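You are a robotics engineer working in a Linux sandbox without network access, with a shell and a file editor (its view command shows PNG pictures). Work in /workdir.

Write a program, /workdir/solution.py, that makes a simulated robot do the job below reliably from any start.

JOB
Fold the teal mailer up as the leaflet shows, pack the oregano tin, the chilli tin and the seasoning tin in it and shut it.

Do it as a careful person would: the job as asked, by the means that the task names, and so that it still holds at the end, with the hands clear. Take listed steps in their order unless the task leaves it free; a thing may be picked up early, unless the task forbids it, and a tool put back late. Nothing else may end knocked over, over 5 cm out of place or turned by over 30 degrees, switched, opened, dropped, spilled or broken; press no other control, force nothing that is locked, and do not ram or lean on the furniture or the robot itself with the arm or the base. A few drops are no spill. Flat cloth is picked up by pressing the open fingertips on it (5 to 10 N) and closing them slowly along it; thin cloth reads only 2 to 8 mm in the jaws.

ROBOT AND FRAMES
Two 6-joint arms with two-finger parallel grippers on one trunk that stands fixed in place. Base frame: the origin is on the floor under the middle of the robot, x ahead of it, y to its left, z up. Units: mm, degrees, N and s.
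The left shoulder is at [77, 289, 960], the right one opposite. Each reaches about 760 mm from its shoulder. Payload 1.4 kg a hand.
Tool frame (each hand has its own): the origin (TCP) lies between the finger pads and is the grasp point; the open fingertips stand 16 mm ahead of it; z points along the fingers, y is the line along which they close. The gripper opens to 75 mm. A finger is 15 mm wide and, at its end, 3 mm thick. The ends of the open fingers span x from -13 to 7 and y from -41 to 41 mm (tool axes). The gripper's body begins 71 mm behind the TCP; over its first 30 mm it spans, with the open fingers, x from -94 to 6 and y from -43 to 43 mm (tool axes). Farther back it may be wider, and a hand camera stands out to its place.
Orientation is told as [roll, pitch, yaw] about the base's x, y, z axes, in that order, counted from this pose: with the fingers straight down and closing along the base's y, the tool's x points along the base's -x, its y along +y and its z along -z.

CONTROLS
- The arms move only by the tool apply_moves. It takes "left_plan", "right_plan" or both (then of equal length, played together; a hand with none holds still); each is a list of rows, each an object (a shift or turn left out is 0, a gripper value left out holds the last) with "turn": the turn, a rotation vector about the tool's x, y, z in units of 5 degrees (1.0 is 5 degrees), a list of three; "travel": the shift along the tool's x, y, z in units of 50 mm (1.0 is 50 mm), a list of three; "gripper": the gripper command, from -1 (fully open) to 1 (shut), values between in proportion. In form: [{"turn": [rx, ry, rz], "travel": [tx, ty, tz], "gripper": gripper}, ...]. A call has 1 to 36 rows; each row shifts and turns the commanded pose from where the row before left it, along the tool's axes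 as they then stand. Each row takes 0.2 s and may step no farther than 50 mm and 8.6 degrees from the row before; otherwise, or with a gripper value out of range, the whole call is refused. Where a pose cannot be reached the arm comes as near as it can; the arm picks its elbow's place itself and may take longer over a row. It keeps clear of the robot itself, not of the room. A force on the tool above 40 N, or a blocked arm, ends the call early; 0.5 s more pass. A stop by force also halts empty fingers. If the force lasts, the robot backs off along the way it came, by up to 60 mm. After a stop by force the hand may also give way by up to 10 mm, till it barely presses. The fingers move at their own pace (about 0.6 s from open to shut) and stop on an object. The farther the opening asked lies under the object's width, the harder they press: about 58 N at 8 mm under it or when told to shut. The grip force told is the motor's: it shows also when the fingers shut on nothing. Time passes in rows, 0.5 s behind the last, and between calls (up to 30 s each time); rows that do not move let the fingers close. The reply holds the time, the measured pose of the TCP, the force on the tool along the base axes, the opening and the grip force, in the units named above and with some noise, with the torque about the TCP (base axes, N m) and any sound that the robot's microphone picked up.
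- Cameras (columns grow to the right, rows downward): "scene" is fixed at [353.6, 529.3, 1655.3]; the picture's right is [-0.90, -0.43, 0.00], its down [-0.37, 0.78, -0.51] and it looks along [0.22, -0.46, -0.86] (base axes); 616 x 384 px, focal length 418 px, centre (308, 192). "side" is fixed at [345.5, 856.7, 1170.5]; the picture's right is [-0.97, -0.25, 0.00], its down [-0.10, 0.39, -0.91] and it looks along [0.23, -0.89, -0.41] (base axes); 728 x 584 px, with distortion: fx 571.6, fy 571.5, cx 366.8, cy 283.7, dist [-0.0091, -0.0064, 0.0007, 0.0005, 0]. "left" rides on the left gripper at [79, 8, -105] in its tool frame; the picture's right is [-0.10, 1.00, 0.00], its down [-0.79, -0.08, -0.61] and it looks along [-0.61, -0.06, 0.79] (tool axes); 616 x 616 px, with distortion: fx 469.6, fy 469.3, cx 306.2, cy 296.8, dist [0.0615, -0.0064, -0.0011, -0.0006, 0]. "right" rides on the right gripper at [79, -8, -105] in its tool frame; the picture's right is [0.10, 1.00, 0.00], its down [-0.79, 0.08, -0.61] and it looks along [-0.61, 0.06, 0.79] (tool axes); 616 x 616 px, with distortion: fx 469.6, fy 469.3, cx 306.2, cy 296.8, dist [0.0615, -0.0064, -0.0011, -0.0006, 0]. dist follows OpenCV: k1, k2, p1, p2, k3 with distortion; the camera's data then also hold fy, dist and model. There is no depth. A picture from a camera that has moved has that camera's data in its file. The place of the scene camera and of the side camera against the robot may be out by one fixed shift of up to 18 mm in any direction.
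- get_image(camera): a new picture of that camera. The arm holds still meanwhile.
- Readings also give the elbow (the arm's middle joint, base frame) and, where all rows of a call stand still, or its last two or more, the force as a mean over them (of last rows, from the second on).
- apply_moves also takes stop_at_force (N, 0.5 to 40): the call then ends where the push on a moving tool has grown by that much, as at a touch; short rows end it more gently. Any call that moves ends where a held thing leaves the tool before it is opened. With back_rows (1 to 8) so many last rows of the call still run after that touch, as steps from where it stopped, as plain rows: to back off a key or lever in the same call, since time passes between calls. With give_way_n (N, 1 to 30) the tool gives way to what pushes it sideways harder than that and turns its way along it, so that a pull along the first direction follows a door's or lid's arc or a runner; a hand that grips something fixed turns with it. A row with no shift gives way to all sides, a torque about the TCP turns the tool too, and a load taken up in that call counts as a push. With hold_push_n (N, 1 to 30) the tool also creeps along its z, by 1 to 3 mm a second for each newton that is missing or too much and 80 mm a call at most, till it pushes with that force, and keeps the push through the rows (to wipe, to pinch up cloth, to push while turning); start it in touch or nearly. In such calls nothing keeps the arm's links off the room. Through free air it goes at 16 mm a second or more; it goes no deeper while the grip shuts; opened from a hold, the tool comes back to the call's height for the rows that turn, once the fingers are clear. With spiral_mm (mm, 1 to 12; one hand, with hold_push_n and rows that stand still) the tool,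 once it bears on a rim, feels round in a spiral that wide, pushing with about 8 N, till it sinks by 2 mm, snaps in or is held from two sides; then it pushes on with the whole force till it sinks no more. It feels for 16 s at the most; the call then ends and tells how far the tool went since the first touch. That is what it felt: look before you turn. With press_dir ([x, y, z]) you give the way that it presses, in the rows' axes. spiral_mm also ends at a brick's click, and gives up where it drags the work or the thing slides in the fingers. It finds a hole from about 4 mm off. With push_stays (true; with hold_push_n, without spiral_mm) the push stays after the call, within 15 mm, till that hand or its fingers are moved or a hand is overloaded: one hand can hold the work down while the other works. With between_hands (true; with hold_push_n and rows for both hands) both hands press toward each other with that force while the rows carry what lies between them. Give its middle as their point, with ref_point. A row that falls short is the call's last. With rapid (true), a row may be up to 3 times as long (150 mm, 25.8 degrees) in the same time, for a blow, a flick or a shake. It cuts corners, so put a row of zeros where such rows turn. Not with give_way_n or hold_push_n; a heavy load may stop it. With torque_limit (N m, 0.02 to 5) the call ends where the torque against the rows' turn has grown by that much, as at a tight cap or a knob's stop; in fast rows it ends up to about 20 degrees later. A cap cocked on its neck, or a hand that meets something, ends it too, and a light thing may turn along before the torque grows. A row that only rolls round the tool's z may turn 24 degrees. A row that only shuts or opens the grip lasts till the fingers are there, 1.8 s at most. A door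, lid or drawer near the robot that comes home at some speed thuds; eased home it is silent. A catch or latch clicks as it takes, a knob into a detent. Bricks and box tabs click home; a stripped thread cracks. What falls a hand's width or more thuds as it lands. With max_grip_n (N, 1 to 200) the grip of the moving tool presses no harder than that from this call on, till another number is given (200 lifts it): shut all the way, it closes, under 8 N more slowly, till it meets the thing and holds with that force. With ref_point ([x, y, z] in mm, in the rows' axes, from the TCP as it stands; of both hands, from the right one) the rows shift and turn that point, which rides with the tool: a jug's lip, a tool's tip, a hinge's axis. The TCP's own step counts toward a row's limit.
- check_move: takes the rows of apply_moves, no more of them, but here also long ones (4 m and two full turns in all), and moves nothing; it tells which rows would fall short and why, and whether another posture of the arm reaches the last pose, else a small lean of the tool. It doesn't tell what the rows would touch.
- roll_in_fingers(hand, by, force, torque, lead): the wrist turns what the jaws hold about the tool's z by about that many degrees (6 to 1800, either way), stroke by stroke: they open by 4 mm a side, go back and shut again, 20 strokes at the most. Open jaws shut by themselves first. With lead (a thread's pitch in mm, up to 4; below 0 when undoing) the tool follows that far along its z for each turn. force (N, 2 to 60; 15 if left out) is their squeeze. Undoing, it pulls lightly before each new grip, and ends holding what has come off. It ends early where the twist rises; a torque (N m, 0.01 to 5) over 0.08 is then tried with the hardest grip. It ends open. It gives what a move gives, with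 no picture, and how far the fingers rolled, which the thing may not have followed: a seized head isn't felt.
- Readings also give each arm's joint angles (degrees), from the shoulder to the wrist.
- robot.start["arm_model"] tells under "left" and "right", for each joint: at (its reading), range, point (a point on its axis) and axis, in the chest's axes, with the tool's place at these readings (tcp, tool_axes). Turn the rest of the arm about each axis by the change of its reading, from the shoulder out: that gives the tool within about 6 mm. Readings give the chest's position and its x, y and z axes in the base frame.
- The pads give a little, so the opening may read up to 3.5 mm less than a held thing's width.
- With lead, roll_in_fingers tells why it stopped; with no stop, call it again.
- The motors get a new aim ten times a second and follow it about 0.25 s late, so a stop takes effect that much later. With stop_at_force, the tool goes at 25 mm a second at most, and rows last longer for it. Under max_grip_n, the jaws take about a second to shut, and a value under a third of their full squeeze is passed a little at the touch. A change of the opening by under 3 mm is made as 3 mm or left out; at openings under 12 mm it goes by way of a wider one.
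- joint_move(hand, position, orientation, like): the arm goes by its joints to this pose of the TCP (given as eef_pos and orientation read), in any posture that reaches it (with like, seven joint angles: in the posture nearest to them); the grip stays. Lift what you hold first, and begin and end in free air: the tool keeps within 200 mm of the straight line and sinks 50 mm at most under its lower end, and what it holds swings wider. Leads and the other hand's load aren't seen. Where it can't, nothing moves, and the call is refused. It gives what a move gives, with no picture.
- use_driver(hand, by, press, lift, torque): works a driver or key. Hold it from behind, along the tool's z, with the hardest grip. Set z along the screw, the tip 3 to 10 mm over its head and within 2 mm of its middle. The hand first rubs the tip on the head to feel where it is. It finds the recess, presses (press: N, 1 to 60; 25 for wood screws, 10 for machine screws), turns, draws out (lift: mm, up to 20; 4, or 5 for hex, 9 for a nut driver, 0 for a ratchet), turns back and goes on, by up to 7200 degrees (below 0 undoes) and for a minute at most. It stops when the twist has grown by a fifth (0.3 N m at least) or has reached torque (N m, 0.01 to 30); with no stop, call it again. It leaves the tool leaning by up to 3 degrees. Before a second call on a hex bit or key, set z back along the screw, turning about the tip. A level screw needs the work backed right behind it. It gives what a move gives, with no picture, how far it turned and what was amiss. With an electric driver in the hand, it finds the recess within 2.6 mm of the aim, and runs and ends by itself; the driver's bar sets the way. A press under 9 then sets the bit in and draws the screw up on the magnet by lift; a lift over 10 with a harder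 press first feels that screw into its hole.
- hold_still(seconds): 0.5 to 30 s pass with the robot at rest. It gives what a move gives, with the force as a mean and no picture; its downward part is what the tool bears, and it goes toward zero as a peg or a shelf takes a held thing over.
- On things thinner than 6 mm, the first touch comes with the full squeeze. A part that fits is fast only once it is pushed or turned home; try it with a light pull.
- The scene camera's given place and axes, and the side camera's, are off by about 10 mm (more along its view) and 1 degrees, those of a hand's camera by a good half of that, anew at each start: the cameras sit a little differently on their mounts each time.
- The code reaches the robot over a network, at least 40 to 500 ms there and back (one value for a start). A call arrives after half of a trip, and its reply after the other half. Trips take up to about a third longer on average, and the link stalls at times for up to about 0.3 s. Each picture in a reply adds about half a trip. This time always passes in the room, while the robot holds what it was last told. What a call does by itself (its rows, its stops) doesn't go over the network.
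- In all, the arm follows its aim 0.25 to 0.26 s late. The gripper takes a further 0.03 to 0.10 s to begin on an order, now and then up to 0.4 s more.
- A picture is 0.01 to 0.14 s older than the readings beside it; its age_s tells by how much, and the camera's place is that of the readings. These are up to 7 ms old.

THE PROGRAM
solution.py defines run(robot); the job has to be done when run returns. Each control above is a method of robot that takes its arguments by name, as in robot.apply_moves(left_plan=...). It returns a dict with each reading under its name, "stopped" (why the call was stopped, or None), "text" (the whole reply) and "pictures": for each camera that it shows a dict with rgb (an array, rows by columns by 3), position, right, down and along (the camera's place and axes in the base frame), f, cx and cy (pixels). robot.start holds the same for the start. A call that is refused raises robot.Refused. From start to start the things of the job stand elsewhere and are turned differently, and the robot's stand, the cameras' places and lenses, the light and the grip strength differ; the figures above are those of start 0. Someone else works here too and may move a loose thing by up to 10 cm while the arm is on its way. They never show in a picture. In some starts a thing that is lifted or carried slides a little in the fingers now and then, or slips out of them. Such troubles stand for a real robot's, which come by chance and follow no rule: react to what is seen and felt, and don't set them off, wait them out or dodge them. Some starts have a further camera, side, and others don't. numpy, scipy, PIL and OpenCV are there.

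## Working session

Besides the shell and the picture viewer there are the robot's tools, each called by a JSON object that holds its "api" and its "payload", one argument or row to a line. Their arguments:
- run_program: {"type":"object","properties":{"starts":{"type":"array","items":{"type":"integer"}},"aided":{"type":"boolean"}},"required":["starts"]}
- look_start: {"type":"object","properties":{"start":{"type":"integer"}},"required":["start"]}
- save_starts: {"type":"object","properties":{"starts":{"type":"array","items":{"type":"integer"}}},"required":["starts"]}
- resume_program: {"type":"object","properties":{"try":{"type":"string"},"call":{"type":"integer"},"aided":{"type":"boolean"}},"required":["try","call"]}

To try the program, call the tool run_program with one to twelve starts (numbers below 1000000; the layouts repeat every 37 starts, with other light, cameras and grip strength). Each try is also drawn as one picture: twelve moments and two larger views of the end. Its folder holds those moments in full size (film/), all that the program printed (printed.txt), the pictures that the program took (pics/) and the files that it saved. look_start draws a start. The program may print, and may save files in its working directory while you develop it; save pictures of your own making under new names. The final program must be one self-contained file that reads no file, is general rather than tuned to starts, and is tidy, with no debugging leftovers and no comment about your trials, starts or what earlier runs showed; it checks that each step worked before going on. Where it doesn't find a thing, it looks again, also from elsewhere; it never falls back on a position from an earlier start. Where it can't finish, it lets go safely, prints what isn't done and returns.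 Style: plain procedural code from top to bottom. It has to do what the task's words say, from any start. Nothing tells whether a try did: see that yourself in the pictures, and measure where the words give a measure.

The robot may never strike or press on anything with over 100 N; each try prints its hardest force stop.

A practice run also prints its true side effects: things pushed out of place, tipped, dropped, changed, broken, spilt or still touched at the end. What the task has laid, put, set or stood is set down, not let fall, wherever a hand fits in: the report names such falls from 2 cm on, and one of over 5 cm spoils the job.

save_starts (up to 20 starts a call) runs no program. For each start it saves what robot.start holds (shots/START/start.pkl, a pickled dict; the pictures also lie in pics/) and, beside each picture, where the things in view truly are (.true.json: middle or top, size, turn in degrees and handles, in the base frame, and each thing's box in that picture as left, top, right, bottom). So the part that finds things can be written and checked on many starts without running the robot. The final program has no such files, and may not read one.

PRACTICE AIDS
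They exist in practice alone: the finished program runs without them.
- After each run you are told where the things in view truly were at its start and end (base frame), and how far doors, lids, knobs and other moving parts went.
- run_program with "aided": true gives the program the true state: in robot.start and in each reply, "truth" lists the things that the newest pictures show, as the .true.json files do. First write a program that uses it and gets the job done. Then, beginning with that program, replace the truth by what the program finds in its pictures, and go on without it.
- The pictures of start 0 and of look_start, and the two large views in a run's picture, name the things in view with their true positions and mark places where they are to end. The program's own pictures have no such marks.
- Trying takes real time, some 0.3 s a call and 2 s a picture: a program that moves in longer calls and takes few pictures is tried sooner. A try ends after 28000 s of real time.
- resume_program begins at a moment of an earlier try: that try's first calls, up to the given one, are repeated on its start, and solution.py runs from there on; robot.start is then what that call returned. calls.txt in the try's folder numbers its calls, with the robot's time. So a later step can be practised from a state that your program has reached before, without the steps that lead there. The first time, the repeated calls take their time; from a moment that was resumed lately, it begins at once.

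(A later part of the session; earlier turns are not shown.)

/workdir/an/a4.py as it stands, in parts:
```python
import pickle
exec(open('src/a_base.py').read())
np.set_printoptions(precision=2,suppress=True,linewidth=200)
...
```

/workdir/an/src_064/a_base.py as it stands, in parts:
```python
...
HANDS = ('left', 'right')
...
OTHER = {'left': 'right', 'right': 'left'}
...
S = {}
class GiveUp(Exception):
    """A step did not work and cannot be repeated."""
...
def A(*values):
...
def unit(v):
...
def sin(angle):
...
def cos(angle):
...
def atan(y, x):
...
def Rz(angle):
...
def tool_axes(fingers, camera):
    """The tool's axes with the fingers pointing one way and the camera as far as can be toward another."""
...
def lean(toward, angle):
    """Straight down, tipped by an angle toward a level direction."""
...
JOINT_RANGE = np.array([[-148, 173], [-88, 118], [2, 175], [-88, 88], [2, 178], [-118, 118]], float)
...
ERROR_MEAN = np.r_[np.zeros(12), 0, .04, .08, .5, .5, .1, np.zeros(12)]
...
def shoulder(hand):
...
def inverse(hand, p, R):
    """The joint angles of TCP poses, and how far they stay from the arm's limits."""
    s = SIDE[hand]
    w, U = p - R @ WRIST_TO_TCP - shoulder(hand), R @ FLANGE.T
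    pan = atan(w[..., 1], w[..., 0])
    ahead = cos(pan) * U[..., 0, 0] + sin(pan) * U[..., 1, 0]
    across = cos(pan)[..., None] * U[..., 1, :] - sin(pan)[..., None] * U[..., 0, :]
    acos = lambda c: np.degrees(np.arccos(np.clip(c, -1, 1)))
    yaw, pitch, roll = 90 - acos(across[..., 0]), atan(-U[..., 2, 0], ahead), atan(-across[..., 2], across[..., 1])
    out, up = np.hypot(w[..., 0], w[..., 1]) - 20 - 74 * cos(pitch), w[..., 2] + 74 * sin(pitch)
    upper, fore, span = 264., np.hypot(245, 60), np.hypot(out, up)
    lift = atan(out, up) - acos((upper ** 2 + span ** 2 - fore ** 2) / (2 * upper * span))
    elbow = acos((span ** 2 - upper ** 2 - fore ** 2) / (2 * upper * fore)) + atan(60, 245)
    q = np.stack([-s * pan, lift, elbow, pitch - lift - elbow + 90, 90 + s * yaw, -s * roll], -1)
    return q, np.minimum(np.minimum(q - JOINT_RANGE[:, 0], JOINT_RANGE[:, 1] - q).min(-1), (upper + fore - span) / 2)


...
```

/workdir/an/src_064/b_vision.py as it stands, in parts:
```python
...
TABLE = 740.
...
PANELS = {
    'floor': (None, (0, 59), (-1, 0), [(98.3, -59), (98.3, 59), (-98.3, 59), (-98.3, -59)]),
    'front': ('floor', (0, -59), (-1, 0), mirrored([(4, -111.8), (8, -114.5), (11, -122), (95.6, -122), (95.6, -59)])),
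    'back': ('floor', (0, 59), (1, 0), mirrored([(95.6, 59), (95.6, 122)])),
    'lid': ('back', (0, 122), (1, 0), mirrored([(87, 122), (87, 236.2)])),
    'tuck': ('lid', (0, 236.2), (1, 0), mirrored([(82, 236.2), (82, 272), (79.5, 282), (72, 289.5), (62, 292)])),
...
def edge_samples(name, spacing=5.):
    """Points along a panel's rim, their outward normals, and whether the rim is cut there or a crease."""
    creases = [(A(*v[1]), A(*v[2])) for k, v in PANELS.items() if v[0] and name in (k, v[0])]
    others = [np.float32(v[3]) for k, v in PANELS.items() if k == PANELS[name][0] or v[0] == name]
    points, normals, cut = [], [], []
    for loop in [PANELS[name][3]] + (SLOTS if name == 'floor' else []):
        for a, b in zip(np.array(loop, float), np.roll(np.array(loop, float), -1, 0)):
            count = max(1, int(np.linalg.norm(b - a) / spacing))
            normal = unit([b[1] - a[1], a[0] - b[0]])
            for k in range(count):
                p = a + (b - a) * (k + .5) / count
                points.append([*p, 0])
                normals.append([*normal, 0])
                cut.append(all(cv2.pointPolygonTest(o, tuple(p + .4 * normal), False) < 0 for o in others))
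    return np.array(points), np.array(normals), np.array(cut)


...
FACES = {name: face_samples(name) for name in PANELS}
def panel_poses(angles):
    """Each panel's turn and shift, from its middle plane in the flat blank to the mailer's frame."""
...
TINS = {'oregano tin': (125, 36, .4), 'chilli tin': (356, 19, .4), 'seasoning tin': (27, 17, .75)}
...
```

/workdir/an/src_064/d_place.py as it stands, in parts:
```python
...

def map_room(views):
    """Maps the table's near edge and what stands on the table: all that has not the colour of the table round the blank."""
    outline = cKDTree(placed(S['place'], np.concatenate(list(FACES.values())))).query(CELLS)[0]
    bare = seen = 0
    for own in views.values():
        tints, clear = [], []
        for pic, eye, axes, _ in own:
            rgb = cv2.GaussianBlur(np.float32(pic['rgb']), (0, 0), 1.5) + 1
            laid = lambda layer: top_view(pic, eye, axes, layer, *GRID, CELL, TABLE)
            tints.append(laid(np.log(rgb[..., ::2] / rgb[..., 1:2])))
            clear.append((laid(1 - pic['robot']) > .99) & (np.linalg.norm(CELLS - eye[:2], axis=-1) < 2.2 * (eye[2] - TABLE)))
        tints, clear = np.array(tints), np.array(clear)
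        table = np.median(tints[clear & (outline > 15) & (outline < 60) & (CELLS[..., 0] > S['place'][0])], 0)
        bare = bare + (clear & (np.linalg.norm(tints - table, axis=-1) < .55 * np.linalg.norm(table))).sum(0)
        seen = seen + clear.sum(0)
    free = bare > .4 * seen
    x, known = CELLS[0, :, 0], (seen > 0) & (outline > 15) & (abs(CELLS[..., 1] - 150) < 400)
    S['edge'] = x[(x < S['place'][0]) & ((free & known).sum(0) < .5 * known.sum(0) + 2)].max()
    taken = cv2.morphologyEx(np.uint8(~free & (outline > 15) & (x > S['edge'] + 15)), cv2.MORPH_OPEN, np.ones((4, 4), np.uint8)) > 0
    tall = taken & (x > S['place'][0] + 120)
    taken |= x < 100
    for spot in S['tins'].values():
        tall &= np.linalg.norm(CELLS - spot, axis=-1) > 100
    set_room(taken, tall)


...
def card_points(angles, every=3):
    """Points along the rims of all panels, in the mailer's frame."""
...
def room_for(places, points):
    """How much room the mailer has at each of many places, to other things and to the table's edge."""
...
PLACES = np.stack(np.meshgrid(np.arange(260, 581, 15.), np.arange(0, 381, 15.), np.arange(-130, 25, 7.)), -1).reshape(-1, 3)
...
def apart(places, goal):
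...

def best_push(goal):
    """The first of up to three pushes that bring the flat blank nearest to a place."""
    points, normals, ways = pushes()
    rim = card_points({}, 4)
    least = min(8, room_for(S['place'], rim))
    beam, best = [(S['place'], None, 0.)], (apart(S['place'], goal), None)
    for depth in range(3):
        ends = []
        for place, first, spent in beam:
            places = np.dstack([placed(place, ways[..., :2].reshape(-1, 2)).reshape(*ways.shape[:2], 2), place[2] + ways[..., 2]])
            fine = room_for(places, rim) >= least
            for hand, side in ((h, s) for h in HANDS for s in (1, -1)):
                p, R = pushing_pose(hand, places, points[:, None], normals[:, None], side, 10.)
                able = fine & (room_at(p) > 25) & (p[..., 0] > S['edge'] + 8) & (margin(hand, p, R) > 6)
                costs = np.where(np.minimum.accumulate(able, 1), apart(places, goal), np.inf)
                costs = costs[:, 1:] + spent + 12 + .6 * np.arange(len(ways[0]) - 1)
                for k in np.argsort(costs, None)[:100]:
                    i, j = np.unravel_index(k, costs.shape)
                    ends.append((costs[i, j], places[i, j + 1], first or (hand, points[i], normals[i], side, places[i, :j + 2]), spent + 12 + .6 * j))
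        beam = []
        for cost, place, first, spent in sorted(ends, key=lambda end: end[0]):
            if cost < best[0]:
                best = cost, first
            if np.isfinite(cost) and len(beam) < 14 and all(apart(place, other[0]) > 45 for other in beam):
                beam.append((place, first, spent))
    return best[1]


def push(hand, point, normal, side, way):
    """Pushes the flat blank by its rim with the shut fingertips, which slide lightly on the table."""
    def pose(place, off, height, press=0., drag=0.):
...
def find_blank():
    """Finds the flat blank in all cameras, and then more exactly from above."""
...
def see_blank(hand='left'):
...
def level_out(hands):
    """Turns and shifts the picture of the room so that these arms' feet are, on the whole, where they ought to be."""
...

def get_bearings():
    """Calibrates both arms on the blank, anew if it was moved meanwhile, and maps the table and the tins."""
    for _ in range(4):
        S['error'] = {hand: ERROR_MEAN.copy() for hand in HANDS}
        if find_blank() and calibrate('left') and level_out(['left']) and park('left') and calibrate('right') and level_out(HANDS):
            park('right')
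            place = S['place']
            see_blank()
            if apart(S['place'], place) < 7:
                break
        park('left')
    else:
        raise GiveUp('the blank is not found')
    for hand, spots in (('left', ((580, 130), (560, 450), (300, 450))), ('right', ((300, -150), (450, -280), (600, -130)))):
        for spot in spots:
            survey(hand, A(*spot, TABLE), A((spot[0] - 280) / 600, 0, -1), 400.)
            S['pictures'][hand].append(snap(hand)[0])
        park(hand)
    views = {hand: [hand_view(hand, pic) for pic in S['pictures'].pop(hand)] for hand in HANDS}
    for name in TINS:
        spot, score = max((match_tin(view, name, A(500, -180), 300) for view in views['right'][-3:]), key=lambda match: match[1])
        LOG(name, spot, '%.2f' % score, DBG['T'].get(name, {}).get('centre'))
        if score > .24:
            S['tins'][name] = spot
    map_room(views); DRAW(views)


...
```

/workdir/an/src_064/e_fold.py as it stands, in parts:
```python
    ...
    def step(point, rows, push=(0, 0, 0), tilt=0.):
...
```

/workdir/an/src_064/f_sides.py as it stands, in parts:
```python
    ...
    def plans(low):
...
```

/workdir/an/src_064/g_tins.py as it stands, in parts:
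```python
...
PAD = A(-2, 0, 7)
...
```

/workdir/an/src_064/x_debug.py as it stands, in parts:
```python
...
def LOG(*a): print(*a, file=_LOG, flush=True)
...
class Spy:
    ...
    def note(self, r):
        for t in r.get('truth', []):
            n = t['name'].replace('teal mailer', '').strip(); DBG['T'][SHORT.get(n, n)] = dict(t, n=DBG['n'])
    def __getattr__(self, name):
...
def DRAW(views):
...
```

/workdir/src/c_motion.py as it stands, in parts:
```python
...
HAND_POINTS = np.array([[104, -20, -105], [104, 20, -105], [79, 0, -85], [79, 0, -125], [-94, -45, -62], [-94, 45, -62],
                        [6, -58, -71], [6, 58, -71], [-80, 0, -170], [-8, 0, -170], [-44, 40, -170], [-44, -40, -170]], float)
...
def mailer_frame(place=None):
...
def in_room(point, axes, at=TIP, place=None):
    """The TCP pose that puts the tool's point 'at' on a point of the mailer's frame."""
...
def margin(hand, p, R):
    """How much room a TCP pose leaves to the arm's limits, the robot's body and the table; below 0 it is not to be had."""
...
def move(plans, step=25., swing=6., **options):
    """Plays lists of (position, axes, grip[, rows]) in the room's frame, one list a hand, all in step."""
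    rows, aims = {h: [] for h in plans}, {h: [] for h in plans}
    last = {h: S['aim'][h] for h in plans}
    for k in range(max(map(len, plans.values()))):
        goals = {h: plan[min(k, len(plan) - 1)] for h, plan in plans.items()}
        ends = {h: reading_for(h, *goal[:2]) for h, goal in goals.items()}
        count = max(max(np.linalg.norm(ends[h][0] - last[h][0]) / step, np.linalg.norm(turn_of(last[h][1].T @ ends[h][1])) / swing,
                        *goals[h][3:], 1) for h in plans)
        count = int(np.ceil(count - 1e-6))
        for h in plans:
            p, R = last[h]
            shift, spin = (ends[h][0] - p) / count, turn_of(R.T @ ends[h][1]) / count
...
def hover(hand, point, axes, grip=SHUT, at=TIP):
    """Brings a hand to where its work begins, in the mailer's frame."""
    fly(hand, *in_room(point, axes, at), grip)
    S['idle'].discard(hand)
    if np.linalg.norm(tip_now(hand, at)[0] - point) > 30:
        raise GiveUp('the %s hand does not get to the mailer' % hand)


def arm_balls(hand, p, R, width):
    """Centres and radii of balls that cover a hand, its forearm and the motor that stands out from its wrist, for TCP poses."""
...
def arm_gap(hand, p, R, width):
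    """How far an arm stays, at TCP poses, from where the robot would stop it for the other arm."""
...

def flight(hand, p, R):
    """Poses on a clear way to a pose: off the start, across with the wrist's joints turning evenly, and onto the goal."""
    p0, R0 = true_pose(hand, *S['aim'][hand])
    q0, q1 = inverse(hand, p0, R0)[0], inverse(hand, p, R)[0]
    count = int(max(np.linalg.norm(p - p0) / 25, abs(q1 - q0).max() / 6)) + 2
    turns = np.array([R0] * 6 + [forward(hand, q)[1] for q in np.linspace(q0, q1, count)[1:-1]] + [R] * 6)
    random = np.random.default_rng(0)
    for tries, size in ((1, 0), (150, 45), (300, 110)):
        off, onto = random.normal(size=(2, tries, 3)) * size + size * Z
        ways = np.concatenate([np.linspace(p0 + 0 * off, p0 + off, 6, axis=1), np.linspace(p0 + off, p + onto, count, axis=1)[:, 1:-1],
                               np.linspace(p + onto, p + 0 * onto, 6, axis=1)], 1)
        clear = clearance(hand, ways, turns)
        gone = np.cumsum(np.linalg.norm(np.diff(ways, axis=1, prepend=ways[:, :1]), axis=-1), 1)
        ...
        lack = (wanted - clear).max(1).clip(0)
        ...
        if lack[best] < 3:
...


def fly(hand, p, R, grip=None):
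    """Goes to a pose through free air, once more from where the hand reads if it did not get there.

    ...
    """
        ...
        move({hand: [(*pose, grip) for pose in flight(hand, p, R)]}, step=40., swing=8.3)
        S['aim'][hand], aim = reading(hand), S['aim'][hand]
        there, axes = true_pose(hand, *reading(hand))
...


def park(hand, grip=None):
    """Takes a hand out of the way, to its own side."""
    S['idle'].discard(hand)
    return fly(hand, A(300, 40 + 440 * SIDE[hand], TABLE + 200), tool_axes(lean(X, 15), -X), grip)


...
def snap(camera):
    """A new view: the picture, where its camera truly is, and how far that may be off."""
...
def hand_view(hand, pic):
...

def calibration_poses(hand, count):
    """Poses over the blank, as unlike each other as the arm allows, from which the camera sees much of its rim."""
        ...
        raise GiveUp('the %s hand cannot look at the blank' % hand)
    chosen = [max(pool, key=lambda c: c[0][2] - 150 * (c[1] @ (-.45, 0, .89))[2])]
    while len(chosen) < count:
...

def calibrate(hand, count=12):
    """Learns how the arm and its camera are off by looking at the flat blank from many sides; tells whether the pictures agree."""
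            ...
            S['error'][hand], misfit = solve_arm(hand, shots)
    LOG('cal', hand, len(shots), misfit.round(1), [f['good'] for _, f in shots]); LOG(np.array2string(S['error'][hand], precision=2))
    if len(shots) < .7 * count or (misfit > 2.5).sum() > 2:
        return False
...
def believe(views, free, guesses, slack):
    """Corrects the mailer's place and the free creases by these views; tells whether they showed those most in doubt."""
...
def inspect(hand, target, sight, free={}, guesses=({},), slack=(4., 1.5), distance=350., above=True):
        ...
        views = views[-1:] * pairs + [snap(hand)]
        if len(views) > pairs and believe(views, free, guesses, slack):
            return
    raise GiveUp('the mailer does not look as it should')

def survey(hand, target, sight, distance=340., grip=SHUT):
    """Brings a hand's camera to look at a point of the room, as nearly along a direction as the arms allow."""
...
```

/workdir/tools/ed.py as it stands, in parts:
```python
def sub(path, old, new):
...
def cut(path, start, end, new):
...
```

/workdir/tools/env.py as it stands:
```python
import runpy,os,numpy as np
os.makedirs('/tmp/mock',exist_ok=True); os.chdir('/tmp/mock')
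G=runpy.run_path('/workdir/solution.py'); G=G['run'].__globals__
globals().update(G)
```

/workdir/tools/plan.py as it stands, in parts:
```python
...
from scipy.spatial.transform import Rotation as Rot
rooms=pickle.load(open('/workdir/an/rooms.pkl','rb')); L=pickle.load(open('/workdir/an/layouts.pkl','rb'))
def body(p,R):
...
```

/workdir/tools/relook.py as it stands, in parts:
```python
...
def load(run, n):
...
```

```bash
cd /workdir; cat > /tmp/t3.py <<'EOF'
import sys,pickle,re
exec(open('/workdir/tools/env.py').read())
ang={'front':90,'back':90,'lid':-4}
for s in 'LR': ang.update({'outer '+s:90,'top '+s:80,'inner '+s:100,'front ear '+s:90,'back ear '+s:90})
card=cKDTree(np.concatenate([FACES[n]@t.T+sh for n,(t,sh) in panel_poses(ang).items()]))
places=[]
for run in (10,11,13,14,16,17,19,20):
    s=pickle.load(open('/workdir/runs/064_start%d/state_sideL.pkl'%run,'rb')); print(run,s['place'],s['angles']['back']+s['angles']['lid']-90); places.append(s['place'])
for berth in ((-47,-14),(0,10),(47,-14),(-45,13),(45,13)):
  print(berth)
  for slant,yaw in ((17,0),(30,0),(30,-30),(30,-45),(30,-60),(30,-90),(36,-45),(36,-60),(36,-90)):
    row=[]
    for place in places[:1]+[A(400,150,-70),A(420,200,-95),A(450,260,-60),A(380,100,-10)]:
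        o,F=mailer_frame(place); gs=[];ms=[];fs=[]
        for h in (16,40,70,105):
            axes=Rz(yaw)@tool_axes(lean(-X,slant),X); p,R=in_room((*berth,h),axes,PAD,place)
            b,r=arm_balls('right',p,R,57); g=card.query((b-o)@F)[0]-r; gs.append(g[14:].min()); fs.append(g[:14].min()); ms.append(margin('right',p,R))
        row.append('%3.0f/%3.0f'%(min(gs),min(ms)))
    print('  ',slant,yaw,'finger %.0f'%min(fs),*row,sep='  ')
EOF
python3 /tmp/t3.py
```

```text
10 [411.  137.3 -81.4] -15.213130528387353
11 [421.2 133.5 -80.8] -12.807821295065963
13 [396.6 136.3 -81. ] -16.03961837959389
14 [393.3 135.4 -81. ] -10.952597632563126
16 [426.  160.1 -74.3] -8.388892326644822
17 [428.8 178.  -73.3] -13.17674379699308
19 [393.  138.6 -81. ] -8.874166265506602
20 [407.5 134.1 -81. ] -18.39847393219101
(-47, -14)
    17  0  finger 4    7/-20   -1/-20   20/-50   -6/-77   -9/  1
    30  0  finger 5  -13/ -0  -13/ -4  -13/-25  -13/-64  -13/-18
    30  -30  finger 0    3/ 11    3/ 11    3/-20    3/-46    3/ 19
    30  -45  finger 1   12/ 12   12/ 14   12/-22   12/-42   12/ 32
    30  -60  finger 1   12/ 10   12/ 14   12/-27   12/-40   12/ 43
    30  -90  finger 5   13/ -2   13/  5   13/-45   13/-46   13/ 49
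    36  -45  finger 0   10/ 25   10/ 27   10/-10   10/-29   10/ 36
    36  -60  finger -1    8/ 23    8/ 27    8/-16    8/-27    8/ 50
    36  -90  finger 5    7/  6    7/ 15    7/-39    7/-35    7/ 49
(0, 10)
    17  0  finger 5  -21/-14  -28/-18   -7/-37  -32/-78  -29/-11
    30  0  finger 5  -21/  5  -28/ -4   -6/-13  -30/-67  -28/-23
    30  -30  finger 2   -2/ 18   -2/ 13   -2/ -6   -2/-48   -4/ -5
    30  -45  finger 2   -2/ 20   -2/ 17   -2/ -7   -2/-43   -2/  9
    30  -60  finger 5   -0/ 19   -0/ 18   -0/-11   -0/-40   -0/ 21
    30  -90  finger 5   12/  8   12/ 11   12/-28   12/-44   12/ 37
    36  -45  finger 5    6/ 33    6/ 29    6/  6    6/-31    6/ 12
    36  -60  finger 5   10/ 32   10/ 31   10/  0   10/-27   10/ 27
    36  -90  finger 5   18/ 18   18/ 22   18/-22   18/-33   18/ 49
(47, -14)
    17  0  finger 5    1/  9   -6/  3   17/-11  -10/-59   -2/-13
    30  0  finger 5    0/ 27   -7/ 16   12/ 13  -11/-49    1/-28
    30  -30  finger 0   11/ 41   11/ 33   11/ 20   11/-30   11/ -9
    30  -45  finger -0   11/ 43   11/ 38   11/ 19   11/-24   11/  3
    30  -60  finger -0   11/ 43   11/ 40   11/ 14   11/-21   11/ 15
    30  -90  finger 5   13/ 33   13/ 34   13/ -2   13/-23   13/ 33
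    36  -45  finger -1    8/ 56    8/ 50    8/ 31    8/-12    8/  4
    36  -60  finger -0    7/ 53    7/ 53    7/ 26    7/ -8    7/ 19
    36  -90  finger 5    7/ 42    7/ 43    7/  4    7/-11    7/ 44
(-45, 13)
    17  0  finger 4  -22/-29  -28/-31   -7/-56  -31/-88  -31/ -9
    30  0  finger 5  -21/-10  -27/-15  -12/-31  -30/-76  -31/-17
    30  -30  finger -2  -12/  2  -12/  0  -12/-25  -12/-58  -12/  9
    30  -45  finger -1   -5/  4   -5/  4   -5/-27   -5/-53   -5/ 21
    30  -60  finger 4   -3/  2   -3/  4   -3/-32   -3/-51   -3/ 32
    30  -90  finger 5    9/ -9    9/ -4    9/-49    9/-56    9/ 47
    36  -45  finger 5    3/ 17    3/ 17    3/-15    3/-41    3/ 25
    36  -60  finger 5    7/ 15    7/ 17    7/-20    7/-38    7/ 39
    36  -90  finger 5   11/ -0   11/  6   11/-43   11/-45   11/ 52
(45, 13)
    17  0  finger 4  -26/ -2  -32/ -9  -12/-19  -30/-72  -25/-22
    30  0  finger 5  -27/ 15  -30/  3  -11/  4  -29/-62  -22/-38
    30  -30  finger -2   -5/ 30   -5/ 21   -5/ 12   -7/-43   -5/-18
    30  -45  finger -0   -5/ 33   -5/ 26   -5/ 11   -5/-37   -5/ -6
    30  -60  finger 1   -3/ 32   -3/ 28   -3/  7   -3/-33   -3/  6
    30  -90  finger 5    9/ 23    9/ 22    9/ -9    9/-36    9/ 24
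    36  -45  finger -2    3/ 45    3/ 38    3/ 24    3/-25    3/ -4
    36  -60  finger -1    7/ 45    7/ 41    7/ 19    7/-21    7/ 11
    36  -90  finger 5   11/ 33   11/ 34   11/ -2   11/-24   11/ 34
```

```bash
cd /workdir; grep -h "other arm" runs/064_*/log.txt | sed 's/|.*\(left hand\|right hand\|stopped\)/| \1/' | cut -c1-260 | head -12; grep -h "reach" runs/064_*/log.txt | grep -v "other arm" | sed 's/|.*\(left hand\|right hand\|stopped\)/| \1/' | cut -c1-230 | head; grep -c "stopped" runs/064_*/log.txt; cat > /tmp/t4.py <<'EOF'
import sys,pickle,re
exec(open('/workdir/tools/env.py').read())
for run in (20,11,14,16,17,19):
    d='/workdir/runs/064_start%d/'%run; f=open(d+'trace.pkl','rb'); st=dict((s,int(n)) for s,n in re.findall(r'OK (\w+) #(\d+)',open(d+'log.txt').read()))
    out=[]
    while 1:
        try: k,s=pickle.load(f)
        except EOFError: break
        if 'place' not in s or k<st['layout']: continue
        (a,ra),(b,rb)=[arm_balls(h,*s['aim'][h],30) for h in HANDS]
        g=(np.linalg.norm(a[:,None]-b,axis=-1)-ra[:,None]-rb).min()-25
        if g<22: out.append('%d:%.0f'%(k,g))
    print(run,st['tuck'],' '.join(out[:40]))
EOF
python3 /tmp/t4.py
```

```text
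#363 t958 L[-79.1  -9.3 225.5] F[1. 1. 2.] w0.0 | left hand out of reach, approached as far as the arm can: row 18 (row 18: the arm would meet the other arm; short by 4.0 mm and 5.0 degrees)
#364 t959 L[-79.3  -8.7 225.1] F[ 1.  1. -0.] w0.0 | left hand out of reach, approached as far as the arm can: row 2 (row 2: the arm would meet the other arm; short by 5.0 mm and 5.0 degrees)
#365 t960 L[-79.3  -8.8 225.1] F[ 1.  1. -0.] w0.0 | left hand out of reach, approached as far as the arm can: row 2 (row 2: the arm would meet the other arm; short by 6.0 mm and 6.0 degrees)
#373 t994 L[-79.   -9.7 226.5] F[4. 6. 2.] w0.0 | left hand out of reach, approached as far as the arm can: row 20 (row 20: the arm would meet the other arm; short by 2.0 mm and 3.0 degrees)
#635 t1506 L[ 22.2 -11.9 121.7] F[1. 1. 2.] w45.2 | left hand out of reach, approached as far as the arm can: row 2 (row 2: the arm would meet the other arm; short by 5.0 mm and 2.0 degrees)
#636 t1507 L[ 22.2 -11.9 121.7] F[2. 1. 2.] w45.2 | left hand out of reach, approached as far as the arm can: row 1 (row 1: the arm would meet the other arm; short by 14.0 mm and 4.0 degrees)
#638 t1510 L[ 20.8 -12.9 120.9] F[2. 1. 2.] w43.5 | left hand out of reach, approached as far as the arm can: row 1 (row 1: the arm would meet the other arm; short by 17.0 mm and 6.0 degrees)
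#639 t1511 L[ 20.8 -12.9 120.9] F[3. 0. 2.] w43.5 | left hand out of reach, approached as far as the arm can: row 1 (row 1: the arm would meet the other arm; short by 16.0 mm and 6.0 degrees)
#641 t1513 L[ 21.7 -12.2 120.9] F[2. 0. 2.] w43.5 | left hand out of reach, approached as far as the arm can: row 1 (row 1: the arm would meet the other arm; short by 15.0 mm and 6.0 degrees)
#642 t1514 L[ 21.7 -12.2 120.9] F[1. 1. 3.] w43.5 | left hand out of reach, approached as far as the arm can: row 1 (row 1: the arm would meet the other arm; short by 14.0 mm and 6.0 degrees)
#643 t1515 L[ 21.7 -12.2 120.9] F[3. 2. 2.] w43.5 | left hand out of reach, approached as far as the arm can: row 1 (row 1: the arm would meet the other arm; short by 14.0 mm and 6.0 degrees)
#645 t1518 L[ 21.6 -12.  120.9] F[2. 1. 2.] w43.5 | left hand out of reach, approached as far as the arm can: row 1 (row 1: the arm would meet the other arm; short by 12.0 mm and 5.0 degrees)
#179 t522 R[  32.5 -134.   248.9] F[-3. -3. -2.] w0.0 | right hand out of reach, approached as far as the arm can: row 6 (row 6: joint 6 at its end (1 is at the shoulder); short by 5.0 mm and 2.0 degrees)
#257 t740 L[-60.4 -58.1  39.9] F[-2.  0. 14.] w2.5 R[127.2 -17.8 109.4] F[ 2. -2.  0.] w0.0 | right hand out of reach, approached as far as the arm can: row 2 (row 2: the arm is stretched; short by 6.0 mm and 1.0 degrees)
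#80 t193 L[217.   61.4  36.4] F[ 6. -0. -3.] w0.0 | left hand out of reach, approached as far as the arm can: row 27 (row 27: the arm can't take that pose from this posture; short by 20.0 mm and 0.0 degrees)
#27 t49 L[-56.9  70.4 100.7] F[  1. -15.  -2.] w0.0 | left hand out of reach, approached as far as the arm can: row 11 (row 11: joint 4 at its end (1 is at the shoulder); short by 20.0 mm and 5.0 degrees)
#28 t51 L[-76.   70.2  99.5] F[-2. 14.  0.] w0.0 | left hand out of reach, approached as far as the arm can: row 3 (row 3: joint 4 at its end (1 is at the shoulder); short by 7.0 mm and 2.0 degrees)
#29 t52 L[-77.4  71.9 101.1] F[-2. 15.  1.] w0.0 | left hand out of reach, approached as far as the arm can: row 2 (row 2: joint 4 at its end (1 is at the shoulder); short by 7.0 mm and 2.0 degrees)
#31 t54 L[-71.7  73.7 101.5] F[-3. 14.  0.] w0.0 | left hand out of reach, approached as far as the arm can: row 1 (row 1: joint 4 at its end (1 is at the shoulder); short by 10.0 mm and 0.0 degrees)
#32 t56 L[-63.5  75.4 106.3] F[ 0. -8. -1.] w0.0 | left hand out of reach, approached as far as the arm can: row 1 (row 1: joint 4 at its end (1 is at the shoulder); short by 10.0 mm and 0.0 degrees)
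#33 t57 L[-55.9  74.4 106. ] F[  1. -11.  -3.] w0.0 | left hand out of reach, approached as far as the arm can: row 1 (row 1: joint 4 at its end (1 is at the shoulder); short by 9.0 mm and 0.0 degrees)
#509 t1210 R[ 96.7 -21.4  69.5] F[0. 1. 1.] w40.0 | right hand out of reach, approached as far as the arm can: row 4 (row 4: the arm would meet the robot's body; short by 12.0 mm and 0.0 degrees)
runs/064_start10/log.txt:10
runs/064_start11/log.txt:4
runs/064_start13/log.txt:4
runs/064_start14/log.txt:3
runs/064_start15/log.txt:0
runs/064_start16/log.txt:2
runs/064_start17/log.txt:5
runs/064_start18/log.txt:0
runs/064_start19/log.txt:1
runs/064_start20/log.txt:5
20 608 142:20 153:13 154:4 155:-3 156:-9 157:-16 158:-19 159:-19 160:-27 161:-27 162:-24 163:-21 164:-16 165:-15 166:-17 167:-14 168:-14 293:22 319:14 329:22 330:9 331:-2 332:-11 333:-11 349:13 350:1 351:-4 352:-4 364:19 365:19 549:20 550:20 609:22 610:3 632:5 633:-6 634:-6 635:-11 636:-11 637:-11
11 593 141:15 142:6 143:1 144:-5 145:-11 146:-17 147:-24 148:-33 149:-42 150:-39 151:-35 152:-34 153:-31 154:-30 155:-37 156:-37 171:9 172:9 173:16 174:16 175:14 176:20 287:19 306:7 307:19 345:16 346:10 347:10 485:22 595:0
14 591 145:18 146:14 147:8 148:1 149:-8 150:-13 151:-21 152:-25 153:-34 154:-34 155:-33 156:-33 157:-37 158:-32 159:-34 160:-34 172:18 173:15 174:8 175:0 176:-7 177:-12 178:-18 179:-25 180:-33 181:-35 182:-35 183:-36 184:-37 185:-33 186:-26 187:-26 318:17 329:18 330:5 331:-4 332:-4 349:13 350:7 351:7
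16 628 157:12 158:5 159:-1 160:-8 161:-15 162:-21 163:-29 164:-35 165:-27 166:-27 167:-28 168:-24 169:-24 170:-20 171:-20 186:1 187:1 335:17 346:17 347:6 348:-3 349:-3 374:14 375:5 376:5 388:-1 389:-1
17 650 144:21 145:5 146:-4 147:-7 148:-11 149:-15 150:-19 151:-23 152:-29 153:-32 154:-34 155:-26 156:-24 157:-23 158:-25 159:-25 160:-25 177:-4 178:-4 179:-7 180:10 292:18 320:6 330:18 331:5 332:-7 333:-16 334:-16 358:17 359:3 360:-5 361:-5 373:0 374:2 375:2 430:17 431:17 589:17 652:3
19 602 157:18 158:13 159:7 160:0 161:-7 162:-13 163:-18 164:-24 165:-36 166:-36 167:-38 168:-33 169:-30 170:-27 171:-25 172:-25 327:17 339:10 340:0 341:0 359:19 360:19
```

```bash
cd /workdir; grep "stopped" runs/064_*/log.txt | sed 's/runs.064_//; s/.log.txt//; s/|.*\(left hand\|right hand\|stopped\)/| \1/' | cut -c1-200 | awk 'NR<=40' | grep -v start10; grep -n "^#2[4-9] \|^#3[0-4] " runs/064_start1[3-9]/log.txt | grep "joint 4" | cut -c1-40 | head -1
```

```text
start11:#287 t713 L[-58.7 -59.3  41.5] F[-0. -0.  0.] w2.6 R[ 88.7 -20.2   8.4] F[ 4. -3. -0.] w21.0 | right hand): the held thing left the tool; the commanded pose is now the measured one
start11:#288 t715 L[-59.8 -59.   41.3] F[-1.  1. -0.] w2.6 R[ 92.  -19.4   8.8] F[ 1. -0.  0.] w11.6 | right hand): the held thing left the tool; the commanded pose is now the measured one
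start11:#392 t936 L[-85.9 -22.6   6.4] F[-1. -2.  1.] w21.2 R[ 96.7 -12.9  42.5] F[ 2. -1.  2.] w8.6 | left hand): the held thing left the tool; the commanded pose is now the measured one
start11:#393 t937 L[-90.6 -21.6   6.6] F[-0. -0. -1.] w12.0 R[ 97.8 -12.4  42.8] F[ 2. -1.  0.] w8.6 | left hand): the held thing left the tool; the commanded pose is now the measured one
start13:#327 t846 L[-61.9 -59.5  38.8] F[-1.  1.  0.] w2.6 R[ 88.5 -17.1   4.7] F[ 0.  1. -1.] w21.4 | right hand): the held thing left the tool; the commanded pose is now the measured one
start13:#328 t848 L[-62.8 -59.3  38.8] F[-0.  0. -1.] w2.6 R[ 91.7 -18.3   4.1] F[ 8. -5.  2.] w11.9 | right hand): the held thing left the tool; the commanded pose is now the measured one
start13:#424 t1044 L[-87.6 -19.8   5.2] F[ 0. -1.  0.] w21.9 R[ 96.8 -12.2  44.7] F[ 0. -0. -0.] w8.7 | left hand): the held thing left the tool; the commanded pose is now the measured one
start13:#425 t1046 L[-91.7 -18.7   5.5] F[-0. -1. -0.] w11.1 R[ 97.3 -11.6  45.4] F[-1. -0. -0.] w8.7 | left hand): the held thing left the tool; the commanded pose is now the measured one
start14:#306 t822 L[-60.9 -57.3  36.3] F[ 0.  1. -0.] w2.4 R[ 93.2 -21.6   7.4] F[ 1. -1. -1.] w11.4 | right hand): the held thing left the tool; the commanded pose is now the measured one
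start14:#310 t830 L[-60.9 -57.3  36.4] F[-0. -0. -0.] w2.4 R[ 94.4 -21.7  16.3] F[-1.  1. -1.] w9.4 | right hand): the held thing left the tool; the commanded pose is now the measured one
start14:#399 t1029 L[-93.8 -19.1   9. ] F[ 1.  1. -1.] w12.1 R[ 95.8 -16.1  41.1] F[ 1. -0.  0.] w8.7 | left hand): the held thing left the tool; the commanded pose is now the measured one
start16:#303 t814 L[-59.5 -57.9  37.4] F[ 0. -0. -0.] w2.5 R[ 92.4 -22.9   8.3] F[-3.  3. -0.] w11.3 | right hand): the held thing left the tool; the commanded pose is now the measured one
start16:#422 t1081 L[-91.6 -19.3   5.6] F[-0. -1. -0.] w11.5 R[ 97.4 -13.7  44. ] F[-0.  0. -0.] w8.7 | left hand): the held thing left the tool; the commanded pose is now the measured one
start17:#292 t795 L[-60.4 -57.8  38.9] F[0. 0. 0.] w2.6 R[ 93.4 -21.9   4.7] F[ 0. -1.  0.] w12.3 | right hand): the held thing left the tool; the commanded pose is now the measured one
start17:#307 t826 L[-59.7 -57.8  39. ] F[-1.  1. -1.] w2.6 R[ 94.3 -22.   23.1] F[ 2. -1. -0.] w8.6 | right hand): the held thing left the tool; the commanded pose is now the measured one
start17:#407 t1066 L[-88.  -18.4   9.5] F[-0. -0. -0.] w22.0 R[ 94.6 -17.3  43.6] F[-1.  1.  0.] w8.7 | left hand): the held thing left the tool; the commanded pose is now the measured one
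start17:#408 t1068 L[-92.7 -16.7   9.8] F[-1. -0. -1.] w11.6 R[ 94.  -17.3  43.6] F[0. 1. 0.] w8.7 | left hand): the held thing left the tool; the commanded pose is now the measured one
start17:#579 t1467 L[-93.8 -11.7  42.3] F[-1.  1.  0.] w8.7 R[ 36.   57.5 119.3] F[0. 1. 0.] w28.6 | right hand): the held thing left the tool; the commanded pose is now the measured one
start19:#406 t962 L[-93.9 -21.1   5.7] F[-0. -1.  1.] w11.9 R[ 93.4 -15.6  44.5] F[1. 1. 0.] w8.8 | left hand): the held thing left the tool; the commanded pose is now the measured one
start20:#293 t729 L[-61.3 -58.6  40.3] F[-1.  0.  0.] w2.5 R[ 94.4 -21.5   4.8] F[ 0. -0. -1.] w11.2 | right hand): the held thing left the tool; the commanded pose is now the measured one
start20:#297 t735 L[-61.1 -58.8  40.4] F[ 0. -0. -1.] w2.5 R[ 95.3 -22.7  20.8] F[ 1. -0.  1.] w9.5 | right hand): the held thing left the tool; the commanded pose is now the measured one
start20:#299 t739 L[-61.1 -58.8  40.2] F[-1. -2. -0.] w2.5 R[ 95.1 -23.7  20.8] F[0. 0. 1.] w8.5 | right hand): the held thing left the tool; the commanded pose is now the measured one
start20:#397 t942 L[-90.9 -22.2   3.6] F[-1. -0.  0.] w22.5 R[ 93.3 -15.6  43.4] F[ 0.  1. -0.] w8.8 | left hand): the held thing left the tool; the commanded pose is now the measured one
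start20:#680 t1579 L[ 17.1 -22.1  86.3] F[-1. -2.  2.] w34.5 | left hand): the held thing left the tool; the commanded pose is now the measured one
runs/064_start13/log.txt:15:#27 t49 L[-5
```

```bash
cd /workdir; sed -n 1,30p runs/064_start13/log.txt | cut -c1-170 | sed 's/M\[.*t0//' | sed -n 10,30p; cat > /tmp/t5.py <<'EOF'
import sys,pickle,re
exec(open('/workdir/tools/env.py').read())
f=open('/workdir/runs/064_start13/trace.pkl','rb')
while 1:
    k,s=pickle.load(f)
    if 22<k<38: print(k,s['aim']['left'][0],*inverse('left',*s['aim']['left']))
    if k>40: break
EOF
python3 /tmp/t5.py
```

```text
#17 t32 L[-14.7 -75.2 135. ] F[-0.  3.  1.] w0.0 |   
#19 t35 L[ -42.8 -112.4   87.3] F[-1.  1.  3.] w0.0 |   
#21 t38 L[ 47.  -78.5 115.8] F[ 3. -5.  0.] w0.0 |   
#23 t42 L[-54.6 -45.5  60.6] F[-1.  2.  2.] w0.0 |   
#25 t46 L[112.5  76.1  87.7] F[-0.  0. -0.] w0.0 |   
#27 t49 L[-56.9  70.4 100.7] F[  1. -15.  -2.] w0.0 |   left hand out of reach, approached as far as the arm can: row 11 (row 11: joint 4 at its en
#28 t51 L[-76.   70.2  99.5] F[-2. 14.  0.] w0.0 |   left hand out of reach, approached as far as the arm can: row 3 (row 3: joint 4 at its end (1 
#29 t52 L[-77.4  71.9 101.1] F[-2. 15.  1.] w0.0 |   left hand out of reach, approached as far as the arm can: row 2 (row 2: joint 4 at its end (1 
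   fly left size 45 lack 0 ends [42.4 51.3] ['calibrate', 'get_bearings', 'stages']
#31 t54 L[-71.7  73.7 101.5] F[-3. 14.  0.] w0.0 |   left hand out of reach, approached as far as the arm can: row 1 (row 1: joint 4 at its end (1 
   fly left size 45 lack 0 ends [42.1 51.3] ['calibrate', 'get_bearings', 'stages']
#32 t56 L[-63.5  75.4 106.3] F[ 0. -8. -1.] w0.0 |   left hand out of reach, approached as far as the arm can: row 1 (row 1: joint 4 at its end (1 
   fly left size 45 lack 0 ends [40.3 51.3] ['calibrate', 'get_bearings', 'stages']
#33 t57 L[-55.9  74.4 106. ] F[  1. -11.  -3.] w0.0 |   left hand out of reach, approached as far as the arm can: row 1 (row 1: joint 4 at its end 
cal left 12 [1.1 1.3 0.4 0.9 1.  0.8 0.9 0.7 0.9 1.8 2.3 3.1] [109, 150, 142, 135, 133, 111, 126, 92, 66, 121, 108, 97]
[  0.    -0.38   0.1   -4.23  -0.02   0.97  -0.     0.01  -0.    -0.     0.    -0.    -0.     0.01   0.16   0.11   0.56   0.11 -29.82  17.6    0.54   0.54  -0.06  -0.06  
#35 t63 L[-241.4 -304.8  180.8] F[ 3.  0. -2.] w0.0 |   
#36 t68 R[110.1  59.5 156.5] F[-2. -1.  0.] w0.0 |   
#38 t71 R[117.2  15.8  57.2] F[4. 3. 1.] w0.0 |   
#40 t74 R[184.    8.6 113.7] F[-5.  1. -0.] w0.0 |   
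#42 t78 R[101.3  99.1  91.9] F[ 2. -1.  3.] w0.0 |   
23 [395.9 176.6 816.6] [ 31.9  46.3  84.3  60.7 120.1  16.7] 27.316073764296853
24 [395.9 176.6 816.6] [ 31.9  46.3  84.3  60.7 120.1  16.7] 27.316073764296853
25 [402.3 -28.2 845. ] [ 58.3  67.1  43.3  73.9 128.7 -24.8] 8.552583361203943
26 [402.3 -28.2 845. ] [ 58.3  67.1  43.3  73.9 128.7 -24.8] 8.552583361203943
27 [496.4 116.9 859.8] [ 30.   65.2  33.9  88.1  96.1 -74. ] -0.10250241829288598
28 [506.7 133.1 858. ] [ 26.5  64.2  35.3  87.1  92.4 -80. ] 0.8574120713587519
29 [508.9 133.5 859.5] [ 26.1  64.3  34.5  87.4  91.7 -80.9] 0.5676142839192835
30 [508.9 133.5 859.5] [ 26.1  64.3  34.5  87.4  91.7 -80.9] 0.5676142839192835
31 [505.7 128.5 861.9] [ 26.8  63.8  34.9  87.4  91.5 -80.3] 0.5843109323490552
32 [502.5 121.1 866.8] [ 27.8  63.8  33.8  88.4  91.6 -79.6] -0.3987098393162398
33 [497.6 115.5 866.6] [ 28.6  63.3  34.9  88.   91.5 -78.9] -0.04173044773017409
34 [497.6 115.5 866.6] [ 28.6  63.3  34.9  88.   91.5 -78.9] -0.04173044773017409
35 [287.7 472.5 937.9] [-37.3   4.  109.   59.2  80.7 -37.2] 28.799861733565905
36 [287.7 472.5 937.9] [-37.3   4.  109.   59.2  80.7 -37.2] 28.799861733565905
37 [287.7 472.5 937.9] [-37.3   4.  109.   59.2  80.7 -37.2] 28.799861733565905
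```

```bash
cd /workdir; cat > /tmp/e3.py <<'EOF'
exec(open('/workdir/tools/ed.py').read())
sub('src/a_base.py', """    return q, np.minimum(np.minimum(q - JOINT_RANGE[:, 0], JOINT_RANGE[:, 1] - q).min(-1), (upper + fore - span) / 2)""",
"""    low, high = JOINT_RANGE.T + S['error'][hand][:6]
    return q, np.minimum(np.minimum(q - low, high - q).min(-1), (upper + fore - span) / 2)""")
sub('src/b_vision.py', """    creases = [(A(*v[1]), A(*v[2])) for k, v in PANELS.items() if v[0] and name in (k, v[0])]
""", "")
sub('src/c_motion.py', '''    """Plays lists of (position, axes, grip[, rows]) in the room's frame, one list a hand, all in step."""
''', '''    """Plays lists of (position, axes, grip[, rows]) in the room's frame, one list a hand, all in step."""
    for hand, plan in plans.items():
        clear_the_way(hand, plan, 3)
''')
sub('src/c_motion.py', "def flight(hand, p, R):", "def flight(hand, p, R, attempt):")
sub('src/c_motion.py', "((1, 0), (150, 45), (300, 110)):", "((1, 0), (150, 45), (300, 110))[attempt:]:")
cut('src/c_motion.py', "def fly(hand", "        S['aim'][hand], aim", '''def clear_the_way(hand, poses, gap):
    """Parks the other hand if it has only been looking and is within a gap of these poses."""
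    S['idle'].discard(hand)
    if OTHER[hand] in S['idle'] and arm_gap(hand, *(np.array([pose[k] for pose in poses]) for k in (0, 1)), 40).min() < gap:
        park(OTHER[hand])


def fly(hand, p, R, grip=None):
    """Goes to a pose through free air, and once more by a wider way if the hand did not get there."""
    for attempt in range(3):
        clear_the_way(hand, [(p, R)], np.inf if attempt else 25)
        move({hand: [(*pose, grip) for pose in flight(hand, p, R, attempt)]}, step=40., swing=8.3)
''')
sub('src/c_motion.py', """    fly(hand, *in_room(point, axes, at), grip)
    S['idle'].discard(hand)
""", """    fly(hand, *in_room(point, axes, at), grip)
""")
sub('src/c_motion.py', '''own side."""
    S['idle'].discard(hand)
''', '''own side."""
''')
sub('src/c_motion.py', """    LOG('cal', hand, len(shots), misfit.round(1), [f['good'] for _, f in shots]); LOG(np.array2string(S['error'][hand], precision=2))
""", """    LOG('cal', hand, len(shots), shots and misfit.round(1), [f['good'] for _, f in shots], '\\n', np.array2string(S['error'][hand], precision=2))
""")
sub('src/c_motion.py', """        if len(views) > pairs and believe(views, free, guesses, slack):
            return
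""", """        if len(views) > pairs and believe(views, free, guesses, slack):
            return views[-1]
""")
sub('src/d_place.py', "    map_room(views); DRAW(views)\n", "    map_room(views)\n    DRAW(views)\n")
EOF
python3 /tmp/e3.py; tools/mk.sh exp/full.py; cat > /tmp/t6.py <<'EOF'
import sys,pickle,re
exec(open('/workdir/tools/env.py').read())
L=pickle.load(open('/workdir/an/layouts.pkl','rb')); S['error']={h:ERROR_MEAN for h in HANDS}
def pool(hand,spread,xm,n=6000):
    random=np.random.default_rng(0); origin,F=mailer_frame(); toward=unit((origin-shoulder(hand))*(1,1,0))
    p=origin+np.c_[random.uniform(-spread,spread,(n,2)),random.uniform(65,170,n)]
    a,l,c=random.uniform((-180,0,-110),(180,45,110),(n,3)).T[...,None]; c=c+atan(-toward[1],-toward[0])
    R=tool_axes(-Z*cos(l)+(X*cos(a)+Y*sin(a))*sin(l),X*cos(c)+Y*sin(c))
    eye,sight=p+R@(79,0,-105),R@(-.45,0,.89)
    spot=(eye+sight*(TABLE-eye[:,2:])/np.minimum(sight[:,2:],-.01)-origin)@F
    pts=p[:,None]+HAND_POINTS@np.swapaxes(R,1,2)
    ok=(sight[:,2]<-.6)&(abs(spot[:,0])<xm)&(abs(spot[:,1]-65)<135)&(pts[...,0].max(1)<origin[0]+190)&(pts[...,2].min(1)>TABLE+60)&(margin(hand,p,R)>12)
    return int(ok.sum()*2500/n)
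for s in range(37):
    m=L[s]['teal mailer']; S['place']=A(*m['centre'][:2],m['yaw'])
    a=[pool(h,170,150) for h in HANDS]
    if min(a)<70: print(s,S['place'],a,pool('right',230,150),pool('right',230,190),pool('right',280,190))
for pl in ((480,400,-70),(560,340,-90),(400,440,-90),(570,0,-90)):
    S['place']=A(*pl); print(pl,[pool(h,170,150,25000) for h in HANDS],pool('right',280,190,25000),pool('right',350,230,25000))
EOF
python3 /tmp/t6.py
```

```text
7 [470. 219. -95.] [542, 45] 30 42 37
8 [437. 240. -65.] [635, 32] 22 30 24
9 [419. 217. -64.] [651, 51] 37 46 32
10 [346. 259. -97.] [654, 50] 37 51 43
14 [ 417.  237. -113.] [657, 55] 49 65 55
17 [335. 258. -79.] [630, 42] 31 42 35
18 [355. 300. -74.] [667, 18] 18 26 23
20 [ 327.  234. -112.] [594, 69] 55 67 60
25 [407. 233. -32.] [665, 39] 25 27 20
28 [436. 248. -77.] [645, 33] 22 32 26
29 [460. 338. -52.] [605, 3] 3 4 5
30 [459. 200. -61.] [574, 48] 29 36 27
32 [476. 210. -94.] [518, 46] 32 44 38
34 [ 375.  304. -106.] [680, 27] 23 32 27
(480, 400, -70) [507, 0] 0 0
(560, 340, -90) [290, 0] 1 2
(400, 440, -90) [639, 0] 1 3
(570, 0, -90) [101, 100] 56 43
```

```bash
cd /workdir; cat > /tmp/e4.py <<'EOF'
exec(open('/workdir/tools/ed.py').read())
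cut('src/c_motion.py', "def calibration_poses(hand, count):", "    chosen = [max(pool", '''def viewpoints(hand, count=5000):
    """Random poses over the flat blank that the arm can take, and from which its camera sees much of the rim."""
    random, (origin, F) = np.random.default_rng(0), mailer_frame()
    p = origin + random.uniform((-170, -170, 65), (170, 170, 170), (count, 3))
    toward, slant, around = random.uniform((-180, 0, -110), (180, 45, 110), (count, 3)).T[..., None]
    around = around + atan(*(shoulder(hand) - origin)[1::-1])
    R = tool_axes(lean(X * cos(toward) + Y * sin(toward), slant), X * cos(around) + Y * sin(around))
    eye, sight = p + R @ (79, 0, -105), R @ (-.45, 0, .89)
    spot = (eye + sight * (TABLE - eye[:, 2:]) / np.minimum(sight[:, 2:], -.01) - origin) @ F
    points = p[:, None] + HAND_POINTS @ np.swapaxes(R, 1, 2)
    sees = (sight[:, 2] < -.6) & (abs(spot[:, 0]) < 150) & (abs(spot[:, 1] - 65) < 135)
    free = (points[..., 0].max(1) < origin[0] + 190) & (points[..., 2].min(1) > TABLE + 60) & (margin(hand, p, R) > 12)
    return list(zip(p[sees & free], R[sees & free]))


def calibration_poses(hand, count):
    """A tour of viewpoints that are as unlike each other as the arm allows."""
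    pool = [(p, R, inverse(hand, p, R)[0] * (2, 2, 1.5, 1, 1.3, .7)) for p, R in viewpoints(hand)]
    if len(pool) < count:
        raise GiveUp('the %s hand cannot look at the blank' % hand)
''')
sub('src/d_place.py', "def best_push(goal):", "def best_push(goal, hands=HANDS):")
sub('src/d_place.py', "((h, s) for h in HANDS for s in (1, -1))", "((h, s) for h in hands for s in (1, -1))")
cut('src/d_place.py', "def get_bearings():", "    for name in TINS:", '''def look_round(hand, spots):
    """Looks at these spots of the table; gives those views, after the ones that the arm was calibrated with."""
    for spot in spots:
        survey(hand, A(*spot, TABLE), A((spot[0] - 280) / 600, 0, -1), 400.)
        S['pictures'][hand].append(snap(hand)[0])
    return [hand_view(hand, pic) for pic in S['pictures'].pop(hand)]


def draw_blank_nearer():
    """Pushes the blank toward the right arm with the left hand."""
    map_room({'left': look_round('left', ((560, 450), (580, 130), (400, -100)))})
    see_blank()
    places = PLACES[room_for(PLACES, card_points({}, 5)) > 10]
    stroke = len(places) and best_push(places[np.argmin(apart(places, A(390, 150, S['place'][2])))], ['left'])
    LOG('nearer', stroke and stroke[4][-1])
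    if stroke:
        push(*stroke)


def get_bearings():
    """Calibrates both arms on the blank, anew if it was moved meanwhile, and maps the table and the tins."""
    for attempt in range(6):
        S['error'] = {hand: ERROR_MEAN.copy() for hand in HANDS}
        if find_blank() and calibrate('left') and level_out(['left']):
            if len(viewpoints('right')) < 70 - 25 * attempt:
                draw_blank_nearer()
            elif park('left') and calibrate('right') and level_out(HANDS):
                park('right')
                place = S['place']
                see_blank()
                if apart(S['place'], place) < 7:
                    break
        park('left')
    else:
        raise GiveUp('the blank is not found')
    views = {}
    for hand, spots in (('left', ((580, 130), (560, 450), (300, 450))), ('right', ((300, -150), (450, -280), (600, -130)))):
        views[hand] = look_round(hand, spots)
        park(hand)
''')
EOF
python3 /tmp/e4.py; python3 - <<'EOF'
import pickle,numpy as np
L=pickle.load(open('/workdir/an/layouts.pkl','rb'))
for s in range(37):
    T=L[s]; d=[round(float(np.hypot(T[n]['centre'][0]-60,T[n]['centre'][1]+300))) for n in ('oregano tin','chilli tin','seasoning tin') if n in T]
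    tr=[k for k in T if 'tray' in k]
    if max(d)>600 or min(d)<300: print(s,d,[np.round(T[k]['centre']).tolist()+[round(T[k]['yaw'])] for k in tr])
EOF
```

```text
0 [624, 546, 469] []
1 [352, 300, 260] [[358.0, -267.0, 745.0, 149]]
6 [641, 579, 521] []
8 [648, 600, 558] []
12 [257, 330, 406] [[390.0, -296.0, 745.0, -73]]
16 [473, 541, 612] []
22 [686, 618, 552] []
24 [654, 576, 498] []
26 [235, 311, 389] [[327.0, -140.0, 745.0, -69]]
27 [437, 361, 287] [[421.0, -288.0, 745.0, 109]]
```

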